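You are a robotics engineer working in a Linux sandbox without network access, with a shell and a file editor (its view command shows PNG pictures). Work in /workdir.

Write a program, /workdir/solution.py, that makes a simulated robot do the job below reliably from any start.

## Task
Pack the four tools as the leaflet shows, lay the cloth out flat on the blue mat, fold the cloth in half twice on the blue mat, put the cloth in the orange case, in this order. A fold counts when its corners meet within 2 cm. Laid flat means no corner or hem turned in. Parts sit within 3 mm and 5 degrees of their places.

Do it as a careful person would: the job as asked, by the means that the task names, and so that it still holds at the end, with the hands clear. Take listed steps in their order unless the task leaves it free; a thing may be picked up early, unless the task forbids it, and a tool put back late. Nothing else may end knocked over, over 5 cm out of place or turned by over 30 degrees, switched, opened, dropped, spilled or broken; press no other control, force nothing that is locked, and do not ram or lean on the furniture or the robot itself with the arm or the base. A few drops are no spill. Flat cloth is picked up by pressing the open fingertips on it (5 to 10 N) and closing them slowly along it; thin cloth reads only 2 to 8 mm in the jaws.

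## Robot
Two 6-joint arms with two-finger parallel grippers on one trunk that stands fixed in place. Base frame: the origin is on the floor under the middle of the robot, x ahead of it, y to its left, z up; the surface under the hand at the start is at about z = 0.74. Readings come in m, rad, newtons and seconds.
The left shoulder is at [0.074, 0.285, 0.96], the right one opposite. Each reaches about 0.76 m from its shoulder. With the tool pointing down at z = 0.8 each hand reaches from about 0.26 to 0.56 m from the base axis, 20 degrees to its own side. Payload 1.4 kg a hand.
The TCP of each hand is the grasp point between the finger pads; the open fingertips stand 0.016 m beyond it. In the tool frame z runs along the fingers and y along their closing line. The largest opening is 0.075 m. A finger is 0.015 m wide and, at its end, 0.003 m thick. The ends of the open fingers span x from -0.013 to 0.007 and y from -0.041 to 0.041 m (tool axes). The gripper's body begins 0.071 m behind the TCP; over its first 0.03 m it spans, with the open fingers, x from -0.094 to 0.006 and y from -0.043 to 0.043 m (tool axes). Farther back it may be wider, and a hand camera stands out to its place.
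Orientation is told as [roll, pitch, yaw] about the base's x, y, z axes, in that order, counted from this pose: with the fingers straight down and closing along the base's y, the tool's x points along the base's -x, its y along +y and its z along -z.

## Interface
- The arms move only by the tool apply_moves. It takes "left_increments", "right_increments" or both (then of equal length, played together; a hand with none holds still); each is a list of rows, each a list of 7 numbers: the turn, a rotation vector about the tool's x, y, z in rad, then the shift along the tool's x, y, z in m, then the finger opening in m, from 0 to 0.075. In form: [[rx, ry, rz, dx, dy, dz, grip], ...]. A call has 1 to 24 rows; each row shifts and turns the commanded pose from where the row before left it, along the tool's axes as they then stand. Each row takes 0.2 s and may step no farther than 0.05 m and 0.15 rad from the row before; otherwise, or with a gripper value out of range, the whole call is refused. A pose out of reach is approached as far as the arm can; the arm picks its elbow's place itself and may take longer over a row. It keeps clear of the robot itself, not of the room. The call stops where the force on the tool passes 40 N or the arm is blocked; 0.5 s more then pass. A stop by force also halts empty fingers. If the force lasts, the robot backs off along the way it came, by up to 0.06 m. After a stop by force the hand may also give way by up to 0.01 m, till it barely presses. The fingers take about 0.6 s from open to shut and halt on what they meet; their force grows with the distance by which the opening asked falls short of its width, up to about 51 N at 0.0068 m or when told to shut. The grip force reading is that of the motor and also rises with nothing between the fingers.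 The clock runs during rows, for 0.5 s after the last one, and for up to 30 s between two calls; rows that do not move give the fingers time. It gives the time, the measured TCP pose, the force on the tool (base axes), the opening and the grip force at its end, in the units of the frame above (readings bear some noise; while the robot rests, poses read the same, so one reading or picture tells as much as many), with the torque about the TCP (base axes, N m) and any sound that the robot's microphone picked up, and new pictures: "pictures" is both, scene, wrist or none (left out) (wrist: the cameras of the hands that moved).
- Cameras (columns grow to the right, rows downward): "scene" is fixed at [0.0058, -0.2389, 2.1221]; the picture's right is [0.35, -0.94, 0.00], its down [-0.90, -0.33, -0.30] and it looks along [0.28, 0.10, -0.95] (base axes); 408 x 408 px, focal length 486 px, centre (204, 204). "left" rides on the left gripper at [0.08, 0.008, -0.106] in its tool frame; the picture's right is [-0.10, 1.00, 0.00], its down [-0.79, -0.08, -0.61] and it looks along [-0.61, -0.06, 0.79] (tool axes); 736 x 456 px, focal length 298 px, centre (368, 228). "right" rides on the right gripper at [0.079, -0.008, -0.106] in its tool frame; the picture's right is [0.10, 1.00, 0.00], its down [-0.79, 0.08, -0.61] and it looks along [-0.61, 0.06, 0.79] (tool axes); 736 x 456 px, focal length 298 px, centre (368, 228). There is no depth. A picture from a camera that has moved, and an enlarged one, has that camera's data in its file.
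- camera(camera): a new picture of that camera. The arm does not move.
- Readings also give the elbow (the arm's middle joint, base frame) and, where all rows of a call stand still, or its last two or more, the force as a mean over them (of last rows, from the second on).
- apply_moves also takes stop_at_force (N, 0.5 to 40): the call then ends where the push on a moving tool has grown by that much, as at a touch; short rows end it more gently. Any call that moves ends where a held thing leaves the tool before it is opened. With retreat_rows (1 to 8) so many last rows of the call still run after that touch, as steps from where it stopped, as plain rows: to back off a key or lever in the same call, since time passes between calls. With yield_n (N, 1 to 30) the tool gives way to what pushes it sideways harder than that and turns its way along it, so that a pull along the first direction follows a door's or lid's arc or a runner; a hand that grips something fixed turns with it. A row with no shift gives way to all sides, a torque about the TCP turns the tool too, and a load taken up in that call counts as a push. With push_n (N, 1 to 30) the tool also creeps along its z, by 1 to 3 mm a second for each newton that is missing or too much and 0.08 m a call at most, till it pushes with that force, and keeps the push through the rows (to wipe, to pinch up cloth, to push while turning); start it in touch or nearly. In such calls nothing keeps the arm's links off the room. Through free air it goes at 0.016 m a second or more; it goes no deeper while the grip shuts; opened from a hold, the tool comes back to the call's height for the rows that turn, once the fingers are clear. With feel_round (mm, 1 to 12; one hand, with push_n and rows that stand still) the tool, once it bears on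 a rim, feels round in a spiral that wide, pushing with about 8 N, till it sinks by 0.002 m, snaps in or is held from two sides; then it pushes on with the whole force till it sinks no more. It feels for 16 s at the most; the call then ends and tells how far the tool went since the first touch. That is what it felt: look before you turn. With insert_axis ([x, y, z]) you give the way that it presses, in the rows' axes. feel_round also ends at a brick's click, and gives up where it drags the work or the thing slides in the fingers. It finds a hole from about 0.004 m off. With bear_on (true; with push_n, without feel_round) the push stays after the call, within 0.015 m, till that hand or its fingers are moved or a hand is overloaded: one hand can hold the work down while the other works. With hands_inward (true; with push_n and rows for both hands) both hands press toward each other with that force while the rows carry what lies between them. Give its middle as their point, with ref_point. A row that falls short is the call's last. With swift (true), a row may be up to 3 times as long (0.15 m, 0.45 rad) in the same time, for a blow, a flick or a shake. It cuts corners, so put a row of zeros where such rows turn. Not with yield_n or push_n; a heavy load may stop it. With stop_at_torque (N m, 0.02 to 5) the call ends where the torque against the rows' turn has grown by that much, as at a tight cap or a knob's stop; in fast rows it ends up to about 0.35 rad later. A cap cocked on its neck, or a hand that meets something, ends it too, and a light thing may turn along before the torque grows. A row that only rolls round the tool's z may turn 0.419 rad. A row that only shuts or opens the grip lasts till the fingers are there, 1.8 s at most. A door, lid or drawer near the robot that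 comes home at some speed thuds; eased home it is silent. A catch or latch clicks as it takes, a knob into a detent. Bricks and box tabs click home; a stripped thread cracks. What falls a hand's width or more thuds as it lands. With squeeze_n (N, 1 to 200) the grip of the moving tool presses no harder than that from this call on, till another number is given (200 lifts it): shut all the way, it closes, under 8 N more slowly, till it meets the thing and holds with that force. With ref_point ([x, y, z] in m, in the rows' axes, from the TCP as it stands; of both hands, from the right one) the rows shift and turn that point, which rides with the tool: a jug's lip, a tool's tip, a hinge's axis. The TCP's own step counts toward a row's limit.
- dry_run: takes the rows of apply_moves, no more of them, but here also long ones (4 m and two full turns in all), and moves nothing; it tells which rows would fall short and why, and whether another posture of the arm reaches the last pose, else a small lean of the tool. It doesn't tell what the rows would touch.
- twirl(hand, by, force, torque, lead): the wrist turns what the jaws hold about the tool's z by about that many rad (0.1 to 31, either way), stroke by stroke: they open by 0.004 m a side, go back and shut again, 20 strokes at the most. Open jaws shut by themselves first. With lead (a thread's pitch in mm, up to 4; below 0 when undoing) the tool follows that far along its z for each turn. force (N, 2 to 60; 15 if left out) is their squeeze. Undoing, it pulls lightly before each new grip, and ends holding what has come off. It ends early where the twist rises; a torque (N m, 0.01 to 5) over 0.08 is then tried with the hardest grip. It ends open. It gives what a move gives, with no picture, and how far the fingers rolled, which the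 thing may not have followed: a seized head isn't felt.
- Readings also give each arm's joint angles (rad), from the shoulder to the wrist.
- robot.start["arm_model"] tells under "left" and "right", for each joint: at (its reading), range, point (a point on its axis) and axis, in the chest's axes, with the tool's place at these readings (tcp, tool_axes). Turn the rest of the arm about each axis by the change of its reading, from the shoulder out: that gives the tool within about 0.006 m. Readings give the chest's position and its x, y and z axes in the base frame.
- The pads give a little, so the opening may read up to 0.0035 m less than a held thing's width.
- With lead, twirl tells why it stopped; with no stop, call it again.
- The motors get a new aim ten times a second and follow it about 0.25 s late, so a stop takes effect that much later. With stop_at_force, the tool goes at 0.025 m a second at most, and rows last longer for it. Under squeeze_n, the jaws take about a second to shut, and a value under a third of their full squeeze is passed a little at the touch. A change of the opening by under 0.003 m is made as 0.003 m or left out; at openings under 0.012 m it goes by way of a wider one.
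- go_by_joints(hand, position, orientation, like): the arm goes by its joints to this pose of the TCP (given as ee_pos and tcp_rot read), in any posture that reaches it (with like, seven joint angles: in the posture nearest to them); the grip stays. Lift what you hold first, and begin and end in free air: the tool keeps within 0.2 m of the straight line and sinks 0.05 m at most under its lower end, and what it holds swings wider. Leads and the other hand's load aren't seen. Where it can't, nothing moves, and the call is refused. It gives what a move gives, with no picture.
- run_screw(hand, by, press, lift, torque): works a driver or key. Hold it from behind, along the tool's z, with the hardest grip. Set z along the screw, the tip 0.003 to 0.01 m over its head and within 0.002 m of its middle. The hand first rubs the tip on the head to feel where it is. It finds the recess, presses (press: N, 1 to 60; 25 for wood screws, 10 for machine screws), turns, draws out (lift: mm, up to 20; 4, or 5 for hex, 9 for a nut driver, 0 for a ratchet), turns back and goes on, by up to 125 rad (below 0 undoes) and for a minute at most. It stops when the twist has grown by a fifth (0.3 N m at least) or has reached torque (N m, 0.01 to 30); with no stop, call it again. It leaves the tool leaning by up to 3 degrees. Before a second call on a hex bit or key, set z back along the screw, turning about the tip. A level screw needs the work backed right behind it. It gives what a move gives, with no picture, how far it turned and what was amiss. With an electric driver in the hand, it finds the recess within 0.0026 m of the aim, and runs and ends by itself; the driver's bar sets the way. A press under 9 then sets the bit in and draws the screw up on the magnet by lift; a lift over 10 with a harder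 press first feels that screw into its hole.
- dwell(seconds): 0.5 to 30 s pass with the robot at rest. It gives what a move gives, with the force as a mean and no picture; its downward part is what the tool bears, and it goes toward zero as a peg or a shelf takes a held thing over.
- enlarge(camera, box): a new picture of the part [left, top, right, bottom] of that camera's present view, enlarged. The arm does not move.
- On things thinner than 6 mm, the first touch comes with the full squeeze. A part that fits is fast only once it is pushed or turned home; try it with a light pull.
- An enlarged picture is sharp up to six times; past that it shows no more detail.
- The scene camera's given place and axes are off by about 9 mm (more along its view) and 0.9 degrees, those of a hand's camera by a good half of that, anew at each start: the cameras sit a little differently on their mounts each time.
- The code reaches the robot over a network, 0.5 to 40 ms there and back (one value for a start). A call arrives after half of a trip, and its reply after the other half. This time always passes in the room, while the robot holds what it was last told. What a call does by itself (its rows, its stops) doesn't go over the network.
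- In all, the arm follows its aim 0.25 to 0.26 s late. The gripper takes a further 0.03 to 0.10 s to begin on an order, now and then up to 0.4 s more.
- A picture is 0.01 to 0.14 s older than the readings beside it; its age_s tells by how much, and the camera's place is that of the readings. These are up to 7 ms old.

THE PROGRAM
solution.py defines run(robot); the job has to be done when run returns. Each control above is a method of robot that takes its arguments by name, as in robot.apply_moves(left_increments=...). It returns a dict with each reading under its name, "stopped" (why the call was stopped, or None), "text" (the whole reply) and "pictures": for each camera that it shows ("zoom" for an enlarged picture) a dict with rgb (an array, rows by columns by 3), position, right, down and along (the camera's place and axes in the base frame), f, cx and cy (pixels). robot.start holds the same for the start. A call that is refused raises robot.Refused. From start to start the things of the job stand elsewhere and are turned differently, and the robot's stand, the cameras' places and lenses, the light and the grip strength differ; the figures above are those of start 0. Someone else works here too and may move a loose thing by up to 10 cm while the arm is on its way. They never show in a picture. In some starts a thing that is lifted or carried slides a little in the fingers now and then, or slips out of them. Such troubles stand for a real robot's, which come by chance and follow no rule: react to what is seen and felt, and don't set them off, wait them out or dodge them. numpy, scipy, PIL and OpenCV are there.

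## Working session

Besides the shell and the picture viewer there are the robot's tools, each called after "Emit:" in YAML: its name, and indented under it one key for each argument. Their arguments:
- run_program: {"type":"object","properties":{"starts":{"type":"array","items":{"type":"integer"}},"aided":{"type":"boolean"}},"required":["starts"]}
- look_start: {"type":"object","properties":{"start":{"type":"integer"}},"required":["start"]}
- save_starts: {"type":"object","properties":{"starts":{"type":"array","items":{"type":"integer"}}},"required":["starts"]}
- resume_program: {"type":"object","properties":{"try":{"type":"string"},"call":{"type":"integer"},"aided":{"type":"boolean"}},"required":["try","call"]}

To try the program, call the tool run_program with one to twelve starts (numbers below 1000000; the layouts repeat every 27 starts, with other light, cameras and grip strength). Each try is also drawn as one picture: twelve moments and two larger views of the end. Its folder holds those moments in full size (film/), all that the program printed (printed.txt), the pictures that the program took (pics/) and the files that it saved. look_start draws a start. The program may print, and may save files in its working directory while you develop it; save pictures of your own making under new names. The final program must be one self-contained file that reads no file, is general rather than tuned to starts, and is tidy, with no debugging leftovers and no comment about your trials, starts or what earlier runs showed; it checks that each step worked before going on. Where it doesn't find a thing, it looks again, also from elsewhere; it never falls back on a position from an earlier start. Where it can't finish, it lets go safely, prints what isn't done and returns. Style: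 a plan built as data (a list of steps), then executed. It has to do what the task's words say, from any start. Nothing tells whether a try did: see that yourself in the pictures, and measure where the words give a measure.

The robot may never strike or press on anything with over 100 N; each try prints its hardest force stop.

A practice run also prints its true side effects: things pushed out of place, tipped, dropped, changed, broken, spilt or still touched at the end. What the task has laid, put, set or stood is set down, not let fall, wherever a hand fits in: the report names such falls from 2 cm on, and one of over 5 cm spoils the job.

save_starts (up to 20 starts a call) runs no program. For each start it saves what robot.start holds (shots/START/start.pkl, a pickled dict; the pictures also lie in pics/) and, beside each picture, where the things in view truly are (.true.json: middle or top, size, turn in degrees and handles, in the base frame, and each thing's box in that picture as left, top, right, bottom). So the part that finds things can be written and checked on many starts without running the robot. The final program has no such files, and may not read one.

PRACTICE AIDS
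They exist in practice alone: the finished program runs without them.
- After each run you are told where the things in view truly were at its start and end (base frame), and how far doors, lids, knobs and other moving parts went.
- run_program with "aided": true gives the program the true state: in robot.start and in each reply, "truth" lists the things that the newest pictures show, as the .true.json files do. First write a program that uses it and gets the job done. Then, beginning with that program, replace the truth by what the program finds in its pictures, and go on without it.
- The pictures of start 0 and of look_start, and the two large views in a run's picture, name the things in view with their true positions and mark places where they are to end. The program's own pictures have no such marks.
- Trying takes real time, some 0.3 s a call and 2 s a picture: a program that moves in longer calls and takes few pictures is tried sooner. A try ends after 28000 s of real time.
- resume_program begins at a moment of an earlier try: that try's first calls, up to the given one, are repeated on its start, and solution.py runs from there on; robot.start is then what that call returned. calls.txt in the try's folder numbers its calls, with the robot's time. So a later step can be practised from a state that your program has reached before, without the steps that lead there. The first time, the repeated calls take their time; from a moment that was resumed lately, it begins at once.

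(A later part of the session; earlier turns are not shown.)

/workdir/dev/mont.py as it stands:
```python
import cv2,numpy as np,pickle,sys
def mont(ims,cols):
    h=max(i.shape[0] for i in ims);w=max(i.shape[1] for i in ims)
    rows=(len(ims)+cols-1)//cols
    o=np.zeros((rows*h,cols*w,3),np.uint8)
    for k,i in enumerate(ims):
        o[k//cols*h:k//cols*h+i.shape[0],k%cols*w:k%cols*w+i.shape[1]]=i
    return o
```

```bash
cd /workdir/dev; cat src/60_sheet.py src/75_fold.py src/05_dbg.py
```

```text
# ------------------------------------------------------- the cloth's outline

CLOTH = 0.308


class Corner:
    """A convex point of the cloth's outline; its flaw is below one if it looks like a free corner."""

    def __init__(self, sheet, index):
        self.index, self.point = index, sheet.rim[index]
        self.stretches = [sheet.stretch(index, way) for way in (1, -1)]
        self.lengths = [norm(stretch[-1] - stretch[0]) for stretch in self.stretches]
        self.inward = unit(sum(unit(sheet.walk(index, way, 0.03)[-1] - self.point) for way in (1, -1)))
        fits = [self.fitted([sheet.walk(index, way, reach)[3:] for way in (1, -1)]) for reach in (0.045, 0.08)]
        self.flaw, self.angle, self.apex = min(fits, key=lambda fit: fit[0])

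    def fitted(self, arms):
        ways = np.array([unit(arm[len(arm) // 2:].mean(0) - arm[:len(arm) // 2].mean(0)) for arm in arms])
        angle = np.arccos(np.clip(ways[0] @ ways[1], -1, 1))
        gaps = [normal @ (arm.mean(0) - self.point) for normal, arm in zip(left_of(ways), arms)]
        apex = self.point + np.linalg.lstsq(left_of(ways), gaps, rcond=0.1)[0]
        bluntness = (self.point - apex) @ self.inward
        flaws = (angle - np.pi / 2) / 0.4, max(bluntness - 0.003, 0) / 0.008, max(0.06 - min(self.lengths), 0) / 0.03
        return np.linalg.norm(flaws), angle, apex


class Sheet:
    """The patch of the table that the cloth covers in all of some views; its rim runs anticlockwise."""

    CELL, RIM_STEP = 0.0015, 0.002
    ORIGIN, CELLS = np.array([0.15, -0.62]), (920, 420)

    def __init__(self, views, level=MAT_Z + 0.002):
        rows, columns = np.indices(self.CELLS)
        grid = at(self.ORIGIN + self.CELL * np.dstack([columns, rows]), level)
        cloth, self.bare = np.zeros(self.CELLS, bool), np.zeros(self.CELLS, bool)
        for view in views:
            pixels = view.pixels(grid)
            inside = ((pixels > 1) & (pixels < view.size - 2)).all(-1)
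            pixels = pixels[inside]
            free, yellow = view.free(pixels), is_cloth(view.rgb)
            cloth[inside] |= free & (view.sample(yellow, pixels) > 0.5)
            self.bare[inside] |= free & (view.sample(~yellow & ~is_yellowish(view.rgb), pixels) > 0.5)
        found = patches(grown(grown(cloth & ~self.bare, -1), 1), 0.002 / self.CELL ** 2)
        if not found:
            raise Trouble("the cloth is not in view")
        self.views, self.mask = views, ndimage.binary_fill_holes(found[0])
        self.area = self.mask.sum() * self.CELL ** 2
        inside, outside = (cv2.distanceTransform(m.astype(np.uint8), cv2.DIST_L2, 5) for m in (self.mask, ~self.mask))
        self.depths = (inside - outside) * self.CELL
        self.hidden = self.spots(grown(self.mask, 3) & grown(~cloth & ~self.bare & ~self.mask, -1))
        rim = ndimage.gaussian_filter1d(outline(self.mask)[0][::-1] * self.CELL + self.ORIGIN, 1.2, 0, mode="wrap")
        run = np.r_[0, np.cumsum(norm(np.diff(rim, axis=0)))]
        self.rim = np.array([np.interp(np.arange(0, run[-1], self.RIM_STEP), run, x) for x in rim.T]).T
        self.middle = self.spots(self.mask).mean(0)
        DBG.dump("sheet", dict(rim=self.rim, views=[getattr(v, "n", 0) for v in views], hidden=self.hidden))  #dbg

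    def spots(self, mask):
        return self.ORIGIN + self.CELL * np.argwhere(mask)[:, ::-1]

    def depth(self, points):
        """How far points lie inside the rim."""
        cells = (np.asarray(points) - self.ORIGIN) / self.CELL
        return ndimage.map_coordinates(self.depths, [cells[..., 1], cells[..., 0]], order=1, mode="nearest")

    def walk(self, index, way, length):
        return self.rim[(index + way * np.arange(int(length / self.RIM_STEP))) % len(self.rim)]

    def stretch(self, index, way):
        """The rim from a point on, for as long as it runs straight."""
        points = self.walk(index, way, 1.25 * CLOTH)
        offsets = points - points[0]
        chords = unit(offsets)
        strays = np.abs(np.tril(left_of(chords) @ offsets.T)).max(1)
        bent = np.flatnonzero(strays > 0.008 + 0.03 * norm(offsets))
        if not len(bent):
            return points
        last = np.abs(offsets[:bent[0]] @ left_of(chords[bent[0]])).argmax()
        return points[:max(last, bent[0] - 20, 2) + 1]

    def corners(self):
        back, ahead = (unit(np.roll(self.rim, k, 0) - self.rim) for k in (9, -9))
        turn = np.arctan2((left_of(-back) * ahead).sum(1), (-back * ahead).sum(1))
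        peaks = (turn == ndimage.maximum_filter1d(turn, 21, mode="wrap")) & (turn > 0.6)
        return [Corner(self, index) for index in np.flatnonzero(peaks)]

    def footing(self, tips, sideways, reach):
        """The least shift that puts fingertips, lying along sideways, wholly on the cloth."""
        ends = np.vstack([tips + 0.007 * sideways, tips - 0.007 * sideways])
        shifts = box(*[np.arange(-reach, reach + 1e-6, 0.002)] * 2, (0,))[:, :2]
        depth = self.depth(ends + shifts[:, None]).min(1)
        return shifts[(norm(shifts) + 6 * np.maximum(0.006 - depth, 0)).argmin()]

    def frame(self, ahead=(1.0, 0.0)):
        """The corners of the least rectangle around the rim, anticlockwise from the near right one, facing ahead."""
        points = cv2.boxPoints(cv2.minAreaRect((self.rim * 1000).astype(np.float32))) / 1000.0
        offsets = points - points.mean(0)
        return points[np.argsort(wrap(bearing(offsets) - bearing(ahead)))]

    def differs(self, view, near, radius=0.06):
        """Whether a new view shows the cloth elsewhere around a spot."""
        points = near + box(*[np.linspace(-radius, radius, 25)] * 2, (0,))[:, :2]
        depth, pixels = self.depth(points), view.pixels(at(points, MAT_Z))
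        inside = view.free(pixels) & (depth > 0.006)
        return (inside & (view.sample(is_cloth(view.rgb), pixels) < 0.5)).sum() > max(5, 0.2 * inside.sum())


# ------------------------------------------------ folding and stowing the cloth

SLANT = along(np.radians(55))


def fold_once(rig, sheet):
    """Lift the cloth by its middle line and lay it down doubled, slanted so that both hands get at its short middle line."""
    near_right, far_right, far_left, near_left = sheet.frame()
    middles = {"right": (near_right + far_right) / 2, "left": (near_left + far_left) / 2}
    across = unit(middles["left"] - middles["right"])
    take_cloth(rig, sheet, [Pinch(hand, middles[hand] - 0.018 * SIDE[hand] * across - 0.005 * left_of(across), left_of(across),
                                  -2 * SIDE[hand] * across, play=0.1, leeway=0.0) for hand in SIDE], exactly=True)
    half = (np.abs(left_of(SLANT)) / 2 + SLANT / 4) * CLOTH
    site = site_on_mat(rig, [0.385, 0.02 + rig.mat[1] / 3], half)
    lay_out(rig, CLOTH / 2 - 0.015, site + (CLOTH / 4 - 0.015) * SLANT, SLANT, left_of(SLANT), slack=-0.004, floor=0.008)
    topple_ridge(rig, SIDE, SLANT)
    return watch_mat(rig)


def edge_is_up(view, spot, inward):
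    """Whether the mat shows where the cloth's edge lay."""
    points = spot + np.array([a * inward + b * left_of(inward) for a in (0.004, 0.008, 0.012) for b in (-0.005, 0, 0.005)])
    share = view.sample(is_yellowish(view.rgb), view.pixels(at(points, MAT_Z))).mean()
    DBG.log("edge yellow", share)  #dbg
    return share < 0.5


def fold_again(rig, sheet):
    """Lift the doubled cloth by its short middle line. A pinch takes one layer, so the open edge's lower one is bared."""
    frame = sheet.frame(SLANT)
    open_edge, crease = (frame[0] + frame[3]) / 2, (frame[1] + frame[2]) / 2
    inward = unit(crease - open_edge)
    open_edge = open_edge - min(sheet.depth([open_edge])[0], 0) * inward
    rig.park("left")
    for attempt in range(4):
        if attempt:
            stroke_cloth(rig, sheet, Pinch("right", open_edge + 0.03 * inward, -left_of(inward), 2 * inward, play=0.1, leeway=0.0, tilt=0.3),
                         0.024, 0.046, force=4.5)
            rig.look("right", learn=False)  #dbg
        pinch = Pinch("right", open_edge + (0.016 if attempt else 0.012) * inward, left_of(inward), 2 * inward, play=0.1, leeway=0.0, tilt=0.4)
        try:
            take_cloth(rig, sheet, [pinch], PINCH_TRIES[:1], exactly=True)
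        except Trouble:
            rig.look("right", learn=False)  #dbg
            continue
        if edge_is_up(rig.look("right", learn=False), open_edge, inward):
            break
        unpinch(rig, "right")
    else:
        raise Trouble("the lower layer could not be pinched")
    take_cloth(rig, sheet, [Pinch("left", crease - 0.016 * inward, left_of(inward), -0.5 * inward, play=0.1, leeway=0.0)], exactly=True)
    DBG.checkpoint()  #dbg
    site = site_on_mat(rig, [0.38, -0.02], CLOTH / 4 + 0.02)
    lay_out(rig, CLOTH / 2 - 0.015, site + (CLOTH / 4 - 0.015) * AHEAD, AHEAD, left_of(AHEAD), slack=-0.004, floor=0.012)
    for hand in SIDE: rig.look(hand, learn=False)  #dbg
    topple_ridge(rig, SIDE, AHEAD)
    return watch_mat(rig)


def unpinch(rig, hand, width=0.044):
    """Set a pinched ridge down and spread it again."""
    arm = rig.arms[hand]
    p, R = arm.pose
    pose = arm.pressing(p + (MAT_Z + 0.004 - arm.tip[2]) * UP, R, 5.0)
    rig.go(hand, *pose, step=0.015)
    rig.go(hand, *pose, width, rows=5, rest=1)
    rig.shift([hand], 0.035 * UP)


def stow_cloth(rig, sheet, middle):
    """Push the folded cloth's spine up into a ridge, which takes all layers, and lay the cloth in the case."""
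    frame = sheet.frame()
    spine, inward = frame[1:3].mean(0), left_of(unit(frame[2] - frame[1]))
    spine = spine - min(sheet.depth([spine])[0], 0) * inward
    rig.park("left")
    take_cloth(rig, sheet, [Pinch("right", spine - 0.017 * inward, inward, -2 * left_of(inward), from_side=True, play=0.1, leeway=0.0)],
               ((0.052, 7.0), (0.06, 8.5)), exactly=True)
    rig.look("right", learn=False)  #dbg
    arm, way, depth = rig.arms["right"], -left_of(AHEAD), CLOTH / 2 - 0.018
    heading, tip = attitude(arm.pose[1])[0], arm.tip
    last = heading + wrap(bearing(way) - bearing(-inward))
    carry_cloth(rig, [{"right": stop} for stop in (
        (tip + at(0.3 * depth * inward, 0.5 * depth), heading), (at(tip[:2] + 0.5 * depth * inward, MAT_Z + depth + 0.06), heading))], step=0.025, rest=1)
    rig.survey("left", [arm.tip, arm.tip - depth * UP], (0.25, 0.35), upright=-0.5); DBG.cloth("packet hung")  #dbg
    rig.look("right", learn=False)  #dbg
    carry_cloth(rig, [{"right": (at(middle - 0.13 * way, MAT_Z + depth + 0.06), last)}], step=0.025, rest=2)
    carry_cloth(rig, [{"right": (at(middle + y * way, MAT_Z + z), last)} for y, z in (
        (-0.085, depth + 0.035), (-0.075, depth), (-0.02, 0.58 * depth), (0.035, 0.03), (0.052, 0.016))], step=0.018)
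    rig.look("right", learn=False); DBG.cloth("in case")  #dbg
    rig.shift(["right"], at(0.01 * way, 0.0), grip=0.022, rows=4, rest=1)
    rig.shift(["right"], at(0.008 * way, 0.008), at(0.008 * way, 0.08), step=0.018)
    DBG.cloth("stowed")  #dbg


np.set_printoptions(legacy='1.25',suppress=True,linewidth=200)
import pickle as _pickle, time as _time, json as _json
def _freeze(o):
    if isinstance(o,dict): return {k:_freeze(v) for k,v in o.items()}
    if type(o) in(list,tuple): return type(o)(_freeze(v) for v in o)
    if globals().get(type(o).__name__) is type(o) and hasattr(o,'__dict__'): return {'__cls__':type(o).__name__,**_freeze(vars(o))}
    return o
def _thaw(o):
    if isinstance(o,dict):
        d={k:_thaw(v) for k,v in o.items()}
        if '__cls__' in d:
            c=globals()[d.pop('__cls__')];x=c.__new__(c);vars(x).update(d);return x
        return d
    if type(o) in(list,tuple): return type(o)(_thaw(v) for v in o)
    return o
class _Proxy:
    def __init__(s,r): s._r=r; s.start=r.start; s.Refused=r.Refused
    def __getattr__(s,n):
        f=getattr(s._r,n)
        def g(**k):
            t=_time.time(); r=f(**k); DBG.n+=1; DBG.real+=_time.time()-t
            if r.get('truth'):
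                for x in r['truth']: DBG.truth[x['name']]=x
            if 'time_s' in r: DBG.t=r['time_s']
            odd=[f'{a}: {r[a]}' for a in r if 'out of reach' in a or 'sound' in a or 'heard' in a]
            if r.get('stopped'): odd.append('STOP '+r['stopped'])
            if odd and n!='dry_run': DBG.log('!!',*odd)
            return r
        return g
class _Dbg:
    f=None;n=0;t=0;real=0;truth={};k=0;t0=_time.time()
    def start(s,rig):
        s.rig=rig; s.raw=rig.robot; s.scene=getattr(s,'scene',None) or rig.robot.start['pictures']['scene']; rig.robot=_Proxy(rig.robot); s.f=open('dbg.txt','w')
        for x in rig.robot.start.get('truth') or []: s.truth[x['name']]=x
    def log(s,*a):
        print(f'[{s.n} {s.t:.0f}s {_time.time()-s.t0:.0f}r]',*a,file=s.f,flush=True)
    def view(s,hand,v,pic):
        a=s.rig.arms.get(hand)
        d=dict(hand=hand,n=s.n,p=v.p,R=v.R,f=v.f,centre=v.centre,gain=v.gain,mat=s.rig.mat,truth=dict(s.truth))
        if a: d.update(pose=a.pose,lens=a.lens(),opening=a.opening,q=a.q,model=a.model,poses={h:(b.pose,b.opening) for h,b in s.rig.arms.items()})
        _pickle.dump(d,open(f'v{s.n:04d}.pkl','wb')); v.n=s.n
    def cloth(s,tag):
        c=s.truth.get('cloth')
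        if c: s.log('cloth',tag,(np.array(c['own_corners'])*1000).round().astype(int).tolist(),c['lies_open'],c['top_z'])
    def image(s,name,im):
        cv2.imwrite(f'd{s.n:04d}_{name}.jpg',np.clip(im,0,255).astype(np.uint8)[...,::-1] if im.ndim==3 else np.clip(im,0,255).astype(np.uint8),[cv2.IMWRITE_JPEG_QUALITY,90])
    def dump(s,name,obj): _pickle.dump(_freeze(obj),open(f'{name}{s.n:04d}.pkl','wb'))
    def checkpoint(s,**extra):
        s.rig.robot.dwell(seconds=0.5)
        st=dict(arms={h:vars(a) for h,a in s.rig.arms.items()},rig={k:v for k,v in vars(s.rig).items() if k not in('robot','arms','reply')},n=s.n,t=s.t,extra=extra,truth=s.truth,scene=dict(position=s.scene['position']))
        _pickle.dump(_freeze(st),open(f'state{s.n:04d}.pkl','wb')); s.log('checkpoint',s.n,*extra)
    def resume(s,robot,path):
        st=_thaw(_pickle.load(open(path,'rb')));rig=Rig.__new__(Rig);vars(rig).update(st['rig']);rig.robot=robot;rig.reply=robot.start;rig.arms={}
        for h,d in st['arms'].items(): rig.arms[h]=Arm.__new__(Arm);vars(rig.arms[h]).update(d)
        s.truth=st['truth'];s.n=st['n'];s.scene=st['scene'];s.start(rig)
        return rig,st['extra']
DBG=_Dbg()

def _guard(f):
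    def run(robot):
        try: f(robot)
        except Exception as e:
            import traceback;DBG.log(traceback.format_exc());print('EXC',repr(e)[:100],[x.lineno for x in traceback.extract_tb(e.__traceback__)])
    return run
def where(e):
    import traceback;return [f'{x.name}:{x.lineno}' for x in traceback.extract_tb(e.__traceback__)][1:]
```

```bash
cd /workdir/dev; cat src/70_cloth.py
```

```text
# ------------------------------------------------------- handling the cloth

HEM = 0.008
AHEAD = np.array([1.0, 0.0])
PINCH_TRIES = ((0.040, 8.5), (0.048, 10.0), (0.058, 10.0))


class Pinch:
    """A place to take the cloth, closing along a line give or take play.

    From a side, the outer finger stands just inside spot and does all the closing; else spot is their middle.
    The fingers may stand up to leeway from there so as to be wholly on the cloth.
    """

    def __init__(self, hand, spot, closing, wide_side=(0, 0), from_side=False, play=0.5, leeway=0.012, tilt=0.0):
        self.hand, self.spot, self.closing, self.wide_side = hand, spot, closing, np.asarray(wide_side)
        self.from_side, self.play, self.leeway, self.tilt = from_side, play, leeway, tilt

    def middle(self, width):
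        return self.spot + self.from_side * self.closing * (width / 2 + HEM)

    def pose(self, middle, heading, tilt):
        R = aim(heading, tilt)
        return at(np.broadcast_to(middle, R.shape[:-2] + (2,)), MAT_Z + 0.0075 * np.abs(np.sin(tilt))) - TIP * R[..., 2], R

    def draw(self, R, width):
        """The hand's shift while it closes, which leaves the inner finger and the cloth under it at rest."""
        return self.from_side * np.sign(R[..., :2, 1] @ self.closing)[..., None] * R[..., 1] * width / 2

    def awkwardness(self, heading, tilt):
        turn = wrap(heading - bearing(left_of(self.closing)), np.pi)
        return (0.4 * (turn / self.play) ** 2 + (tilt - self.tilt) ** 2
                + 0.5 * (norm(self.wide_side) - along(heading) @ self.wide_side))


def plan_pinches(rig, sheet, pinches, width=PINCH_TRIES[0][0]):
    """Poses by hand for one pinch or for two at once, and how awkward they are; None if there are none."""
    middles = [pinch.middle(width) for pinch in pinches]

    def poses(angles):
        return {pinch.hand: pinch.pose(middles[k], *parts(angles[..., k, :])) for k, pinch in enumerate(pinches)}

    def lack(angles):
        postures, strain = {}, 0
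        for pinch, (p, R) in zip(pinches, poses(angles).values()):
            arm = rig.arms[pinch.hand]
            q = postures[pinch.hand] = arm.joints_for(np.array([p + 0.035 * UP, p, p + pinch.draw(R, width)]), R)
            strain += np.maximum(1 - joint_room(arm.strained(q[1:], -10 * UP)).min(0) / 0.04, 0)
        return rig.lack(postures, width, gap=0.014, slack=0.05).max(0) + strain

    def cost(angles):
        return 6 * lack(angles) ** 2 + sum(pinch.awkwardness(*parts(angles[..., k, :])) for k, pinch in enumerate(pinches))

    choices = [[(bearing(pinch.closing) + side * np.pi / 2, tilt) for side in (-1, 1) for tilt in (-0.45, -0.2, 0, 0.2, 0.45)]
               for pinch in pinches]
    best = minimise(cost, list(itertools.product(*choices)), [[pinch.play, 0.2] for pinch in pinches], count=60)
    for k, pinch in enumerate(pinches):
        tips = middles[k] + np.outer([-0.5, 0.5], left_of(along(best[k, 0]))) * (width + 0.003)
        middles[k] = middles[k] + sheet.footing(tips, along(best[k, 0]), pinch.leeway)
    if lack(best) > 0.6:
        best = minimise(cost, [best], 0.08, rounds=3, count=60)
    DBG.log("plan", np.round(np.degrees(best)).tolist(), round(lack(best), 2), round(cost(best), 2))  #dbg
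    return (poses(best), cost(best)) if lack(best) < 0.8 and cost(best) < 7 else None


def press_down(rig, poses, newtons, exactly=False):
    """From just above, set the fingertips down at poses and press."""
    if exactly:
        rig.trace([{hand: (p + 0.012 * UP, R, None) for hand, (p, R) in poses.items()}], step=0.02)
        rig.settle({hand: (p + 0.012 * UP, R) for hand, (p, R) in poses.items()}, 0.002, 2)
    rig.trace([{hand: (p + 0.004 * UP, R, None) for hand, (p, R) in poses.items()},
               {hand: (*rig.arms[hand].pressing(p, R, newtons), None) for hand, (p, R) in poses.items()}],
              step=0.014, rest=1)
    DBG.log("pressed", {h: np.round((rig.arms[h].pose[0] - poses[h][0]) * 1000).tolist() for h in poses})  #dbg


def take_cloth(rig, sheet, pinches, tries=PINCH_TRIES, exactly=False):
    """Pinch the cloth and lift it a little. Gives, by hand, the spot of the cloth that the fingertips hold."""
    held = {}
    for width, force in tries:
        plan = plan_pinches(rig, sheet, pinches, width)
        if plan is None:
            break
        poses = plan[0]
        rig.travel({hand: (p + 0.035 * UP, R, width) for hand, (p, R) in poses.items()})
        for hand, (p, R) in poses.items():
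            if sheet.differs(rig.look(hand, learn=False), p[:2]):
                raise Trouble("the cloth has been moved")
        press_down(rig, poses, force, exactly)
        draws = {pinch.hand: pinch.draw(poses[pinch.hand][1], width) for pinch in pinches}
        shut = {hand: (*rig.arms[hand].pressing(p + draws[hand], R, force, 100 * draws[hand]), 0.0)
                for hand, (p, R) in poses.items()}
        for _ in range(3):
            if rig.trace([shut], rows=7, rest=3):
                break
        DBG.log("shut", {h: (rig.arms[h].opening, np.round((rig.arms[h].pose[0] - poses[h][0] - draws[h]) * 1000).tolist()) for h in poses})  #dbg
        tips = {hand: rig.arms[hand].tip[:2] for hand in poses}
        rig.shift(poses, 0.025 * UP, step=0.02, rest=1)
        DBG.log("PINCH", width, {h: (rig.arms[h].opening, np.round(np.degrees(attitude(R)[:2])).tolist(), np.round(p[:2], 3).tolist()) for h, (p, R) in poses.items()})  #dbg
        held.update({hand: tips[hand] for hand in poses if rig.arms[hand].holding})
        pinches = [pinch for pinch in pinches if pinch.hand not in held]
        if not pinches:
            return held
    raise Trouble("the cloth could not be pinched")


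def carry_cloth(rig, stops, **options):
    """Take the cloth through stops of {hand: (fingertips, heading)}."""
    rig.carry([{hand: (tip, (heading, 0, 0)) for hand, (tip, heading) in stop.items()} for stop in stops], **options)
    if not all(rig.arms[hand].holding for hand in stops[0]):
        raise Trouble("the cloth slipped out of the fingers")


def lay_out(rig, depth, end, way, across, slack=None, floor=0.024):
    """Let the cloth hang to a depth between the hands, and draw it out along way till their middle is at end.

    The left hand ends to the across side. Unless a slack is given, the cloth is pulled till it is taut.
    """
    def hands_line():
        return (rig.arms["left"].tip - rig.arms["right"].tip)[:2]

    def stop(point, span, share=1.0):
        half = at(along(bearing(line) + share * turn) * span / 2, 0.0)
        return {hand: (point + SIDE[hand] * half, headings[hand] + share * turn) for hand in SIDE}

    middle, line = (rig.arms["left"].tip + rig.arms["right"].tip) / 2, hands_line()
    turn = wrap(bearing(across) - bearing(line))
    headings = {hand: attitude(arm.pose[1])[0] for hand, arm in rig.arms.items()}
    span = norm(line) - (slack or 0.0)
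    start = end - way * (depth + 0.06)
    start[0] = np.clip(start[0], 0.235 + abs(across[0]) * span / 2, rig.mat[0] + 0.21 - abs(across[0]) * span / 2)
    top = MAT_Z + depth + 0.045
    carry_cloth(rig, [stop(at(middle[:2] + (start - middle[:2]) * u ** 2, middle[2] + (top - middle[2]) * np.sin(u * np.pi / 2)),
                           span, min(1.0, 1.3 * u)) for u in np.linspace(0.15, 1, 6)], rest=2)
    for _ in range(4 * (slack is None)):
        span = norm(hands_line()) + 0.055
        carry_cloth(rig, [stop(at(start, top), span)], step=0.012, rest=1)
        DBG.log("stretch", round(span, 3), round(norm(hands_line()), 3))  #dbg
        if span - norm(hands_line()) > 0.024 or span > 1.4 * CLOTH:
            span = norm(hands_line()) + 0.016
            break
    DBG.cloth("hung")  #dbg
    carry_cloth(rig, [stop(at(start + share * (end - start), MAT_Z + z), span) for share, z in (
        (0.0, depth + 0.02), (0.3, 0.72 * depth), (0.6, 0.36 * depth + floor / 3), (0.87, floor + 0.006), (1.0, floor))],
        step=0.028)
    DBG.cloth("laid")  #dbg
    return norm(hands_line())


def topple_ridge(rig, hands, outward, **options):
    """Open so that the inner finger stays and then brushes the pinched ridge over."""
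    rig.shift(hands, at(0.02 * outward, 0.0), grip=0.04, rows=4, rest=1, **options)
    rig.shift(hands, at(0.025 * outward, 0.006), at(0.03 * outward, 0.06), step=0.018, **options)
    DBG.cloth("released")  #dbg


def press_hem_flat(rig, sheet, outward, width=0.046, force=6.0):
    """Set the pinched corners down, press them, and open while drawing them outward."""
    stroke = (width / 2 + 0.025) * outward
    starts = {hand: arm.tip[:2] - 0.012 * outward for hand, arm in rig.arms.items()}
    plan = plan_pinches(rig, sheet, [Pinch(hand, start + stroke, outward, -8 * rig.arms[hand].pose[1][:2, 0], play=0.6, leeway=0.0)
                                     for hand, start in starts.items()], width)
    if plan is None:
        return topple_ridge(rig, SIDE, outward)
    rig.trace([{hand: (*rig.arms[hand].pressing(p - at(stroke, 0.0), R, force), 0.0) for hand, (p, R) in plan[0].items()}],
              step=0.012, rest=1)
    rig.trace([{hand: (*rig.arms[hand].pressing(p, R, force, 2.0 * outward), width) for hand, (p, R) in plan[0].items()}],
              rows=8, rest=2)
    rig.shift(SIDE, 0.06 * UP, step=0.025)
    DBG.cloth("released")  #dbg


def stroke_cloth(rig, sheet, touch, length, width, force=5.5):
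    """Press the open fingertips on the cloth and draw them along, toward their wide side or away from it."""
    way = left_of(touch.closing)
    plan = plan_pinches(rig, sheet, [touch], width)
    if plan is None:
        return False
    arm, (p, R) = rig.arms[touch.hand], plan[0][touch.hand]
    if joint_room(arm.strained(arm.joints_for(p + at(length * way, 0.0), R), at(force * way, -force))) < 0:
        return False
    rig.travel({touch.hand: (p + 0.035 * UP, R, width)})
    press_down(rig, plan[0], force, exactly=True)
    start, pull = arm.tip[:2], 0.6 * force
    for _ in range(3):
        rig.go(touch.hand, *arm.pressing(p + at(length * way, 0.0), R, force, pull * way), step=0.012, rest=1)
        short = length - (arm.tip[:2] - start) @ way
        DBG.log("stroke", round(length, 3), round(short, 3))  #dbg
        if short < 0.004:
            break
        pull += min(150 * short, 2.5)
    rig.shift([touch.hand], 0.035 * UP, step=0.025)
    DBG.cloth("stroked")  #dbg
    return True


def put_cloth_down(rig):
    """Lower whatever the hands still hold of the cloth onto the mat and let go."""
    for hand, arm in rig.arms.items():
        if arm.holding:
            near_mat = np.clip(arm.tip[:2], rig.mat[:2] - [0.08, 0.12], rig.mat[:2] + [0.12, 0.2])
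            if not rig.arms[OTHER[hand]].holding and arm.tip[2] > 0.82:
                rig.park(OTHER[hand])
            stops = np.linspace(arm.tip, at(near_mat if arm.tip[2] > 0.82 else arm.tip, MAT_Z + 0.02), 5)[1:]
            rig.carry([{hand: (tip, (attitude(arm.pose[1])[0], 0, 0))} for tip in stops])
            rig.set_grip(hand, 0.03, rest=1)
            rig.shift([hand], 0.07 * UP)


def patch_of_table(middle, half_x, half_y):
    spots = at(middle, MAT_Z) + box(np.linspace(-half_x, half_x, 5), np.linspace(-half_y, half_y, 5), (0,))
    return spots[spots[:, 0] > 0.19]


def complete_sheet(rig, views, hands):
    """The cloth's outline, with more views of whatever part of it is hidden."""
    sheet = Sheet(views)
    for _ in range(2):
        if len(sheet.hidden) < 12:
            break
        spots = at(sheet.hidden[::len(sheet.hidden) // 12], MAT_Z)
        hand = min(hands, key=lambda h: norm(spots.mean(0) - shoulder(h)))
        sheet = Sheet(sheet.views + [rig.survey(hand, spots, (0.25, 0.45), upright=2)])
    return sheet


def watch_mat(rig):
    """The cloth's outline as both hands see it from above the mat's near side."""
    poses, _ = rig.posed({hand: ([0.31, 0.8 * rig.mat[1] + 0.115 * SIDE[hand], 1.0], (0, 0, 0)) for hand in SIDE},
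                         {hand: (None, DOWN) for hand in SIDE})
    rig.travel({hand: (*pose, 0.0) for hand, pose in poses.items()}, rest=1)
    views = [rig.look(hand) for hand in SIDE]
    try:
        return complete_sheet(rig, views, SIDE)
    except Trouble:
        return find_cloth(rig)


def watch_patch(rig, hand, patch):
    """The cloth's outline on a patch of the table, from two sides."""
    view = rig.survey(hand, patch, (0.25, 0.45), upright=2)
    return Sheet([view, rig.survey(hand, patch, (0.25, 0.45), upright=2, away_from=[view.p])])


def find_cloth(rig):
    """Look for the cloth beside the mat and on it."""
    rig.park("right")
    for shift in ([0.0, 0.33], [0.0, 0.05], [0.1, 0.45], [-0.05, 0.55]):
        view = rig.survey("left", patch_of_table(rig.mat[:2] + shift, 0.15, 0.17), (0.3, 0.5), upright=2)
        try:
            rough = Sheet([view])
        except Trouble:
            continue
        spots = at(rough.rim[::len(rough.rim) // 20], MAT_Z)
        return complete_sheet(rig, [view, rig.survey("left", spots, (0.3, 0.5), upright=2, away_from=[view.p])], ["left"])
    raise Trouble("the cloth is nowhere to be seen")


# -------------------------------------------------------- spreading the cloth

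def site_on_mat(rig, wanted, half):
    """The place nearest to a wanted one at which a thing of some half size lies on the mat."""
    play = np.maximum(MAT_HALF - half - 0.014, 0)
    return np.clip(wanted, rig.mat[:2] - play, rig.mat[:2] + play)


def cloth_site(rig):
    return site_on_mat(rig, [0.40, max(0.0, 0.02 + rig.mat[1] / 2)], CLOTH / 2)


def hem_pinch(hand, corner, other_end, inward):
    """A pinch at one end of an edge whose ridge runs along that edge."""
    return Pinch(hand, corner + 0.014 * unit(other_end - corner), inward, 0.3 * unit(other_end - corner),
                 from_side=True, leeway=0.024)


def lay_by_hem(rig, sheet, way, site):
    """Lay the cloth, held at both ends of an edge, around a site. Gives the side that trailed."""
    hem = 0.048
    lay_out(rig, CLOTH - hem, site + way * (CLOTH / 2 - hem - 0.012), way, left_of(AHEAD))
    press_hem_flat(rig, sheet, way)
    return -way


def open_crumple(rig, sheet, tried):
    """Find an edge of a crumpled cloth and lay it out by that edge. Gives the side that trailed.

    Drawn out by a tip, the cloth ends in a corner; spread between tip and corner, a third corner trails.
    """
    rig.park("right")
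    tips = sorted(sheet.corners(), key=lambda c: min(c.flaw, 0.9 + 0.5 * c.angle) - 8 * norm(c.point - sheet.middle)
                  + sum(norm(c.point - spot) < 0.03 for spot in tried))
    pinches = (Pinch("left", tip.point + 0.02 * tip.inward, left_of(tip.inward), -0.3 * tip.inward, play=1.0) for tip in tips)
    pinch = next((pinch for pinch in pinches if plan_pinches(rig, sheet, [pinch])), None)
    if pinch is None:
        raise Trouble("no tip of the cloth is in reach")
    tried.append(pinch.spot)
    take_cloth(rig, sheet, [pinch])
    left, y = rig.arms["left"], max(rig.mat[1] - 0.17, -0.13)
    heading = attitude(left.pose[1])[0]
    carry_cloth(rig, [{"left": stop} for stop in (
        (at(left.tip, 0.86), heading), ((0.18 + left.tip[0] / 2, left.tip[1], 1.02), heading / 2),
        ((0.36, (left.tip[1] + y) / 2, 1.13), 0.0), ((0.33, y + 0.04, 1.16), -0.3), ((0.32, y, 1.15), -0.4))], rest=2)
    carry_cloth(rig, [{"left": stop} for stop in (
        ((0.34, y + 0.07, 1.09), -0.2), ((0.38, y + 0.19, 0.99), 0.3), ((0.42, y + 0.3, 0.87), 0.8), ((0.45, y + 0.39, 0.77), 1.2))])
    DBG.cloth("drawn")  #dbg

    sheet = watch_patch(rig, "right", patch_of_table([0.35, y + 0.1], 0.09, 0.11))
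    tail = Corner(sheet, int(norm(sheet.rim - left.tip[:2]).argmax()))
    side = int(tail.lengths[1] > tail.lengths[0])
    edge = tail.stretches[side]
    spot = edge[min(len(edge) - 8, 25)] if len(edge) > 20 else tail.point
    inward = unit(unit(left.tip[:2] - spot) + (1 - 2 * side) * left_of(unit(edge[-1] - edge[0])))
    take_cloth(rig, sheet, [Pinch("right", spot + 0.02 * inward, left_of(inward), play=1.2, leeway=0.016)])
    y = max(rig.mat[1] + 0.03, 0.02)
    span = lay_out(rig, 0.22, np.array([0.30, y]), -AHEAD, left_of(AHEAD))
    topple_ridge(rig, ["right"], -AHEAD)

    sheet = watch_patch(rig, "right", patch_of_table([0.46, y], 0.09, 0.13))
    corners = [c for c in sheet.corners() if norm(c.point - left.tip[:2]) > 0.15] or sheet.corners()
    apex = max(corners, key=lambda c: c.point[0] - 0.015 * min(c.flaw, 2) + 0.2 * min(norm(c.point - left.tip[:2]), CLOTH))
    DBG.log("apex", round(span, 3), np.round(apex.point, 3), round(apex.flaw, 1))  #dbg
    take_cloth(rig, sheet, [hem_pinch("right", apex.point, left.tip[:2], left_of(unit(left.tip[:2] - apex.point)))])
    return lay_by_hem(rig, sheet, AHEAD, np.array([0.41, cloth_site(rig)[1]]))


def likely_edges(sheet, trailing):
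    """Pairs of corners, with the cloth on their left, likeliest to be the ends of an edge first."""
    hindmost = (sheet.rim @ trailing).max()
    edges = []
    for first, second in itertools.permutations(sheet.corners(), 2):
        ends = np.array([first.point, second.point])
        length, inward = norm(ends[1] - ends[0]), left_of(unit(ends[1] - ends[0]))
        beyond = ((ends[0] - sheet.rim) @ inward).max()
        doubt = (abs(length - CLOTH) + 1.5 * beyond + 0.015 * (min(first.flaw, 2.5) + min(second.flaw, 2.5))
                 + 0.15 * (hindmost - ends @ trailing).sum())
        if length > 0.19 and doubt < 0.24:
            edges.append((doubt, ends))
    return [ends for _, ends in sorted(edges, key=lambda edge: edge[0])]


def lay_by_edge(rig, sheet, trailing):
    """Lift the cloth by both ends of an edge and lay it on its site. Gives the side that trailed, or None."""
    for ends in likely_edges(sheet, trailing)[:4]:
        inward = left_of(unit(ends[1] - ends[0]))
        shares = [(("right", "left"), AHEAD), (("left", "right"), -AHEAD)][::1 if inward[0] < 0 else -1]
        for hands, way in shares[:1 if abs(inward[0]) > 0.6 else 2]:
            pinches = [hem_pinch(hands[k], ends[k], ends[1 - k], inward) for k in (0, 1)]
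            if plan_pinches(rig, sheet, pinches):
                DBG.log("edge", np.round(ends, 3).tolist(), way[0])  #dbg
                take_cloth(rig, sheet, pinches)
                return lay_by_hem(rig, sheet, way, cloth_site(rig))
    return None


def dents_of(rig, sheet):
    """Where the outline falls short of a whole square, deepest first: (depth, spot on the rim, way out).

    None if the outline is far from a square that lies on the mat and is turned like it.
    """
    frame = sheet.frame()
    sides = np.roll(frame, -1, 0) - frame
    dents = []
    for corner, side, before in zip(frame, sides, np.roll(sides, 1, 0)):
        outward = unit(unit(before) - unit(side))
        spot = sheet.rim[(sheet.rim @ outward).argmax()]
        dents.append(((corner - spot) @ outward + 0.002, spot, outward))
        line, outward = np.linspace(corner, corner + side, 21)[3:-3], -left_of(unit(side))
        depths = -sheet.depth(line)
        dents.append((0.8 * depths.max(), line[depths.argmax()] - depths.max() * outward, outward))
    spill = (np.abs(place((0, 0, -rig.mat[2]), sheet.rim - rig.mat[:2])) - MAT_HALF).max()
    DBG.log("flat?", np.round(norm(sides[:2]), 3), np.round([d[0] * 1000 for d in dents]).astype(int), round(sheet.area / CLOTH ** 2, 3), round(spill, 3), round(bearing(sides[0]), 2))  #dbg
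    if (np.abs(norm(sides) / CLOTH - 1.005).max() > 0.04 or sheet.area < 0.88 * CLOTH ** 2 or spill > 0.003
            or abs(wrap(bearing(sides[0]), np.pi / 2)) > 0.2):
        return None
    return sorted((dent for dent in dents if dent[0] > 0.012), key=lambda dent: -dent[0])


def smooth_dents(rig, sheet, dents):
    for depth, spot, outward in dents[:3]:
        for hand in sorted(SIDE, key=lambda hand: norm(spot - shoulder(hand)[:2])):
            if rig.arms[OTHER[hand]].tip[2] < 0.9 or norm(rig.arms[OTHER[hand]].tip[:2] - spot) < 0.2:
                rig.park(OTHER[hand])
            touch = Pinch(hand, spot - 0.016 * outward, -left_of(outward), play=2.0, leeway=0.01)
            if stroke_cloth(rig, sheet, touch, min(1.2 * depth + 0.006, 0.05), 0.004):
                break


def spread_cloth(rig, sheet=None, trailing=None):
    tried, smoothed = [], 0
    sheet = sheet or find_cloth(rig)
    for _ in range(12):
        dents = dents_of(rig, sheet)
        if dents == [] and sheet.area > 0.95 * CLOTH ** 2:
            return sheet
        try:
            if dents and smoothed < 2 and dents[0][0] < 0.04:
                smoothed += 1
                smooth_dents(rig, sheet, dents)
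            else:
                smoothed = 0
                trailing = None if trailing is None else lay_by_edge(rig, sheet, trailing)
                if trailing is None:
                    trailing = open_crumple(rig, sheet, tried)
        except Trouble as trouble:
            DBG.log("TROUBLE", trouble, where(trouble))  #dbg
            put_cloth_down(rig)
            trailing = AHEAD if trailing is None else trailing
        sheet = watch_mat(rig)
        DBG.checkpoint(sheet_views=[v.n for v in sheet.views], trailing=trailing)  #dbg
    raise Trouble("the cloth does not lie flat")
```

```bash
cd /workdir/dev; cat mock.py build.py tools.py
```

```text
"""Kinematic stand-in: perfect tracking, flat-shaded pictures. Only for catching slips in the code."""
import sys,os,pickle,glob,json,runpy,time,copy
import numpy as np,cv2
from scipy.spatial.transform import Rotation
import sol as S
def truths(n):
    T={}
    for f in glob.glob(f'/workdir/shots/{n}/pics/*.true.json'):
        j=json.load(open(f));j=j if isinstance(j,list) else j.get('things',j)
        for x in j: T[x['name']]=x
    m=T['blue mat']['top']
    T.setdefault('case leaflet',dict(name='case leaflet',centre=[m[0]+0.34,m[1],0.87],yaw=-90))
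    T.setdefault('service case',dict(name='service case',centre=[m[0]-0.035,m[1]-0.335,0.758],yaw=-90))
    return T
class Refused(Exception): pass
class Mock:
    Refused=Refused
    def __init__(s,n,aided=True):
        s.start=pickle.load(open(f'/workdir/shots/{n}/start.pkl','rb'));s.T=truths(n);s.t=0;s.aided=aided
        s.arm={h:S.Arm(h,s.start) for h in S.SIDE};s.cmd={h:s.arm[h].reading for h in S.SIDE};s.w={h:0.075 for h in S.SIDE};s.extra=None
        if aided: s.start['truth']=list(s.T.values())
    def pose(s,h):
        p,R=s.cmd[h];q=S.inverse(h,p,R);a=s.arm[h]
        for _ in range(4):
            tp,tR,pts,ax=a.true_pose(q);tip=tp+0.016*tR[:,2]
            if tip[2]>=0.7415: break
            J=np.cross(ax,tip-pts)[:,2];q=q+J/S.STIFFNESS*(0.742-tip[2])/(J*J/S.STIFFNESS).sum()
        return S.forward(h,q)[:2]
    def reply(s):
        r=dict(stopped=None,time_s=s.t,text='',pictures={})
        if s.aided: r['truth']=list(s.T.values())
        for h in s.cmd:
            p,R=s.pose(h);q=S.inverse(h,p,R)
            r.update({h+'_ee_pos':list(p),h+'_tcp_rot':list(Rotation.from_matrix(R@S.DOWN).as_euler('xyz')),h+'_contact_force':[0,0,0],h+'_opening':max(s.w[h],0.002),h+'_grip_force':0,h+'_wrist_torque':[0,0,0],h+'_joint angles':list(np.insert(q,2,0))})
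        return r
    def apply_moves(s,left_increments=None,right_increments=None,**k):
        if left_increments and right_increments: assert len(left_increments)==len(right_increments)
        f=3 if k.get('swift') else 1
        for h,rows in(('left',left_increments),('right',right_increments)):
            if rows is None: continue
            assert 1<=len(rows)<=24;json.dumps(rows);json.dumps(k)
            for r in rows:
                assert S.norm(np.array(r[:3]))<=0.15*f and S.norm(np.array(r[3:6]))<=0.05*f and 0<=r[6]<=0.075,r
                p,R=s.cmd[h];s.cmd[h]=(p+R@r[3:6],R@S.exp_rot(r[:3]));s.w[h]=r[6]
                if S.joint_room(S.inverse(h,*s.cmd[h]))<-0.01: print('MOCK: out of reach',h,np.round(s.cmd[h][0],3))
        s.cloth()
        s.t+=0.5+0.2*len(left_increments or right_increments)
        return s.reply()
    def cloth(s):
        r=s.reply();[a.read(r) for a in s.arm.values()];tip={h:s.arm[h].tip for h in S.SIDE};st=s.__dict__.setdefault('held',{})
        if 'cloth' not in s.T or os.environ.get('RECT'): return
        def put(c): s.T['cloth']=dict(s.T['cloth'],own_corners=S.at(np.array(c),0.744).tolist())
        C=np.array(s.T['cloth']['own_corners'])[:,:2];gone=[h for h in st if s.w[h]>0]
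        for h in S.SIDE:
            if s.w[h]==0 and tip[h][2]<0.76 and h not in st: st[h]=[tip[h],0]
            if h in st: st[h][1]=max(st[h][1],tip[h][2]);s.top=max(getattr(s,'top',0),tip[h][2])
        if list(st)==['left'] and s.w['left']==0 and st['left'][1]>1.1 and tip['left'][2]<0.8: put(tip['left'][:2]+[[0,0],[-0.03,-0.27],[-0.1,-0.31],[-0.14,-0.24]]) if not getattr(s,'drawn',0) else 0;s.drawn=1
        if gone:
            mid=sum(tip[h] for h in gone)[:2]/len(gone);d=mid-sum(st[h][0] for h in gone)[:2]/len(gone);lo,hi=C.min(0),C.max(0);c=(lo+hi)/2
            ln=S.unit((tip['left']-tip['right'])[:2]);rect=lambda m,w,hf:put(S.place([*m,S.bearing(w)],S.rectangle(hf)))
            if gone==['right'] and 'left' in st and st['left'][1]>1.1 and st['right'][1]>0.9:
                put([tip['left'][:2],tip['right'][:2],*[(tip['left']+tip['right'])[:2]/2+[0.2,e] for e in(0,0.001)]]);del st['right'];return
            if len(gone)==2 and st['left'][1]>1.0: put(mid+S.rectangle([0.153,0.153])+[0.135 if mid[0]<0.4 else -0.135,0])
            elif len(gone)==2 and st['left'][1]>0.9: w=-S.left_of(ln);rect(mid-0.065*w,w,[0.077,0.154 if S.norm(tip['left']-tip['right'])>0.2 else 0.077])
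            elif gone==['right'] and st['right'][1]>0.9: put(np.array(s.T['service case']['centre'][:2])+[-0.037,0]+S.rectangle([0.075,0.075]))
            st.clear()
    def go_by_joints(s,hand,position,orientation):
        s.cmd[hand]=(np.array(position),Rotation.from_euler('xyz',orientation).as_matrix()@S.DOWN);return s.reply()
    def dry_run(s,**k): json.dumps(k);return dict(text='ok')
    def dwell(s,seconds): s.t+=seconds;return s.reply()
    def render(s,h,win=None):
        if h=='scene': return s.start['pictures']['scene']
        a=s.arm[h];a.read(s.reply());p,R,_=a.camera(a.q,a.travel);f,cx,cy=297.6,368,228
        if win is not None: k=736/(win[2]-win[0]);f,cx,cy=f*k,(cx-win[0])*k,(cy-win[1])*k
        pic=dict(rgb=np.full((456,736,3),150,np.uint8),f=f,cx=cx,cy=cy,position=p,right=R[:,0],down=R[:,1],along=R[:,2]);v=S.View(pic,1.0);im=pic['rgb']
        im[v.shadow([S.at(S.rectangle(S.MAT_HALF)+s.T['blue mat']['top'][:2],S.MAT_Z)])]=(40,90,160)
        if 'cloth' in s.T: im[v.shadow([np.array(s.T['cloth']['own_corners'])])]=(200,180,40)
        if s.w[h]==0 and 0.76<a.tip[2]<0.78: im[v.shadow([S.at(a.tip[:2]+S.rectangle([0.02,0.02]),S.MAT_Z)])]=(40,90,160)
        if s.extra: s.extra(v,im)
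        im[v.shadow(a.solids(False))]=50
        return pic
    def camera(s,camera): return dict(pictures={camera:s.render(camera)})
    def enlarge(s,camera,box): return dict(pictures={'zoom':s.render(camera,box)})
def mock_of(n):
    if ':' not in n: return Mock(int(n))
    r,c=n.split(':');m=Mock(int(r.split('start')[1]));st=pickle.load(open(f'/workdir/runs/{r}/state{int(c):04d}.pkl','rb'));m.T.update(st['truth'])
    for h,d in st['arms'].items(): m.cmd[h]=d['command'];m.w[h]=d['grip'];m.arm[h].model=d['model'];m.start[h+'_ee_pos']=d['reading'][0]
    if os.environ.get('RECT'): x0,x1,y0,y1=map(float,os.environ['RECT'].split(','));m.T['cloth']=dict(m.T['cloth'],own_corners=[[x0,y0,.744],[x1,y0,.744],[x1,y1,.744],[x0,y1,.744]])
    m.start['time_s']=m.t=st.get('t',0);m.start['truth']=list(m.T.values());return m
if __name__=='__main__':
    os.makedirs('/tmp/mock',exist_ok=True);os.chdir('/tmp/mock')
    for n in sys.argv[1:]:
        for f in glob.glob('/tmp/mock/*'): os.remove(f)
        t=time.time();m=mock_of(n);runpy.run_path('/workdir/solution.py')['run'](m);print(n,'sim',round(m.t),'cpu',round(time.time()-t))
import sys,glob,re
args=[a for a in sys.argv[1:] if not a.startswith('-')]
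final='--final' in sys.argv
parts=[p for p in sorted(glob.glob('/workdir/dev/src/*.py')) if '05_dbg' not in p]
src=''.join(open(p).read() for p in parts)
if final: src=''.join(l for l in src.splitlines(True) if not l.rstrip().endswith('#dbg')).rstrip()+'\n'
else:
    src=src.replace('\nTABLE_Z =','\n'+open('/workdir/dev/src/05_dbg.py').read()+'\nTABLE_Z =',1)
    open('/workdir/dev/sol.py','w').write(src)
    for a in args: src+='\n'+open('/workdir/dev/'+a).read()
if not final and '--lib' not in sys.argv: src+='\nrun=_guard(run)\n'
compile(src,'solution.py','exec')
if '--lib' not in sys.argv: open('/workdir/solution.py','w').write(src)
import glob,pickle,json,os,re,sys
from sol import *
from mont import mont
np.set_printoptions(precision=3,suppress=True,linewidth=160)
def rundir(r): return r if r.startswith('/') else '/workdir/runs/'+r.replace('_s','_start').replace('starttart','start')
def picfile(run,n):
    ns=viewnums(run);f=sorted(glob.glob(f'{rundir(run)}/pics/*.png'),key=lambda x:int(os.path.basename(x).split('_')[0]));return f[len(f)-len(ns)+ns.index(n)]
def viewnums(run): return sorted(int(x[-8:-4]) for x in glob.glob(f'{rundir(run)}/v????.pkl'))
def raw(run,n): return cv2.imread(picfile(run,n))
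def getview(run,n):
    d=pickle.load(open(f'{rundir(run)}/v{n:04d}.pkl','rb'));f=picfile(run,n);j=json.load(open(f[:-4]+'.json'));j['rgb']=cv2.imread(f)[:,:,::-1]
    v=View(j,d['gain']);v.p,v.R=d['p'],d['R'];v.d=d;v.n=n
    return v
def show(ims,cols,name='m1',scale=1):
    o=mont([np.clip(i,0,255).astype(np.uint8) for i in ims],cols)
    if scale!=1: o=cv2.resize(o,None,fx=scale,fy=scale,interpolation=cv2.INTER_AREA if scale<1 else cv2.INTER_CUBIC)
    cv2.imwrite(f'/workdir/dev/{name}.png',o)
def ortho(v,x0,x1,y0,y1,z,res):
    X,Y=np.meshgrid(np.arange(x1,x0,-res),np.arange(y1,y0,-res),indexing='ij')
    return v.sample(v.rgb,v.pixels(at(np.dstack([X,Y]),z)))[...,::-1].copy()
def fit(im,w=736,h=456):
    s=min(w/im.shape[1],h/im.shape[0]);im=cv2.resize(im,None,fx=s,fy=s,interpolation=cv2.INTER_AREA if s<1 else cv2.INTER_CUBIC)
    return cv2.copyMakeBorder(im,0,max(0,h-im.shape[0]),0,max(0,w-im.shape[1]),0)[:h,:w]
def checkpoints(run): return sorted(int(x[-8:-4]) for x in glob.glob(f'{rundir(run)}/state????.pkl'))
def topview(run,n,c=None,half=0.26,res=0.0013,z=0.745):
    v=getview(run,n);t=v.d['truth'].get('cloth');c=v.d['mat'] if c is None else c
    im=np.ascontiguousarray(ortho(v,c[0]-half,c[0]+half,c[1]-half,c[1]+half,z,res))
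    if t:
        for k,p in enumerate(t['own_corners']): u=(int((c[1]+half-p[1])/res),int((c[0]+half-p[0])/res));cv2.circle(im,u,2,(0,0,255),-1);cv2.putText(im,str(k),u,0,0.5,(0,0,255),1)
    cv2.putText(im,f'{run[-7:]} {n}',(2,14),0,0.5,(255,255,255),1);return im
def log(run,pat='.',skip='register|travel|viewp|settle',w=190):
    for l in open(rundir(run)+'/dbg.txt').read().splitlines():
        if re.search(pat,l) and not re.search(skip,l):
            l=re.sub(r'\[(\d+) \d+s \d+r\]',r'\1',l).replace(', ',' ').replace("'",'').replace('stopped in row','').replace('; the commanded pose is now the measured one','');l=re.sub(r' +',' ',l);l=re.sub(r'(?<!\d)0\.','.',l);print(l[:w])
DBG.dump=lambda *a:None
DBG.log=lambda *a:None
def fullview(run,n):
    v=getview(run,n);d=v.d;h=d['hand'];sol=[]
    for k,((p,R),o) in d['poses'].items():
        sol+=[s@R.T+p for s in finger_solids(o)+HAND_BODY+HAND_CAMERA*(k!=h)]
    v.blocked=grown(v.shadow(sol+[PLATFORM]),v.f/45);return v
def drawsheet(run,S,n,c=None,half=0.26,res=0.0019,corners=True):
    c=S.middle if c is None else c;im=topview(run,n,c,half,res)
    px=lambda p:np.round(np.c_[(c[1]+half-np.atleast_2d(p)[:,1])/res,(c[0]+half-np.atleast_2d(p)[:,0])/res]).astype(np.int32)
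    cv2.polylines(im,[px(S.rim)],True,(0,0,0),1)
    for u in px(S.hidden) if len(S.hidden) else []: cv2.circle(im,tuple(u),1,(255,0,255))
    for k in S.corners() if corners else []:
        u=px(k.point)[0];good=k.flaw<1;cv2.circle(im,tuple(u),4,(0,255,0) if good else (255,255,255),1)
        if k.flaw<2: cv2.putText(im,f'{k.flaw:.1f}',tuple(u+[4,12]),0,0.4,(255,255,255),1)
        if good:
            for s in k.stretches: cv2.line(im,tuple(u),tuple(px(s[-1])[0]),(0,255,0),1)
    return im
def sheets(run): return sorted(int(x[-8:-4]) for x in glob.glob(f'{rundir(run)}/sheet????.pkl'))
def sheetpic(run,n,half=0.26,res=0.0019,k=-1):
    d=pickle.load(open(f'{rundir(run)}/sheet{n:04d}.pkl','rb'));V=[fullview(run,i) for i in d['views']]
    return drawsheet(run,Sheet(V),d['views'][k],half=half,res=res)
def finalsheets(run):
    S=sheets(run);C=checkpoints(run);return [S[0] if len(S)<2 or S[1]-S[0]>6 else S[1]]+[max(s for s in S if s<c) for c in C]
def seqpics(run,n=8,half=0.26,res=0.0024):
    ims=[]
    for s in finalsheets(run)[:n]:
        try: ims.append(sheetpic(run,s,half,res))
        except Exception as e: print(run,s,e)
    return ims+[ims[0]*0]*(n-len(ims))
def brief(run):
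    o=[]
    for l in open(rundir(run)+'/dbg.txt'):
        if not l.startswith('['): continue
        n=l[1:].split()[0];l=l.split('] ',1)[-1].strip()
        if l.startswith('PINCH'): o.append('P'+''.join(m[0]+('+' if float(m[1])>0.0006 else '-') for m in re.findall(r"'(l|r)\w+': \(([\d.]+)",l)))
        elif l.startswith('hem'): o.append(l[4:])
        elif l.startswith('span'): o.append(l[:9])
        elif l.startswith('TROUB'): o.append(l[8:].split('[')[0])
        elif l.startswith('checkp'): o.append(f'|{n}|')
        elif l.startswith('!!'): o.append('!'+('slip' if 'left the tool' in l else 'arm' if 'other arm' in l else 'far' if 'out of reach' in l else l[3:60]))
    print(run[-7:],' '.join(o))
```

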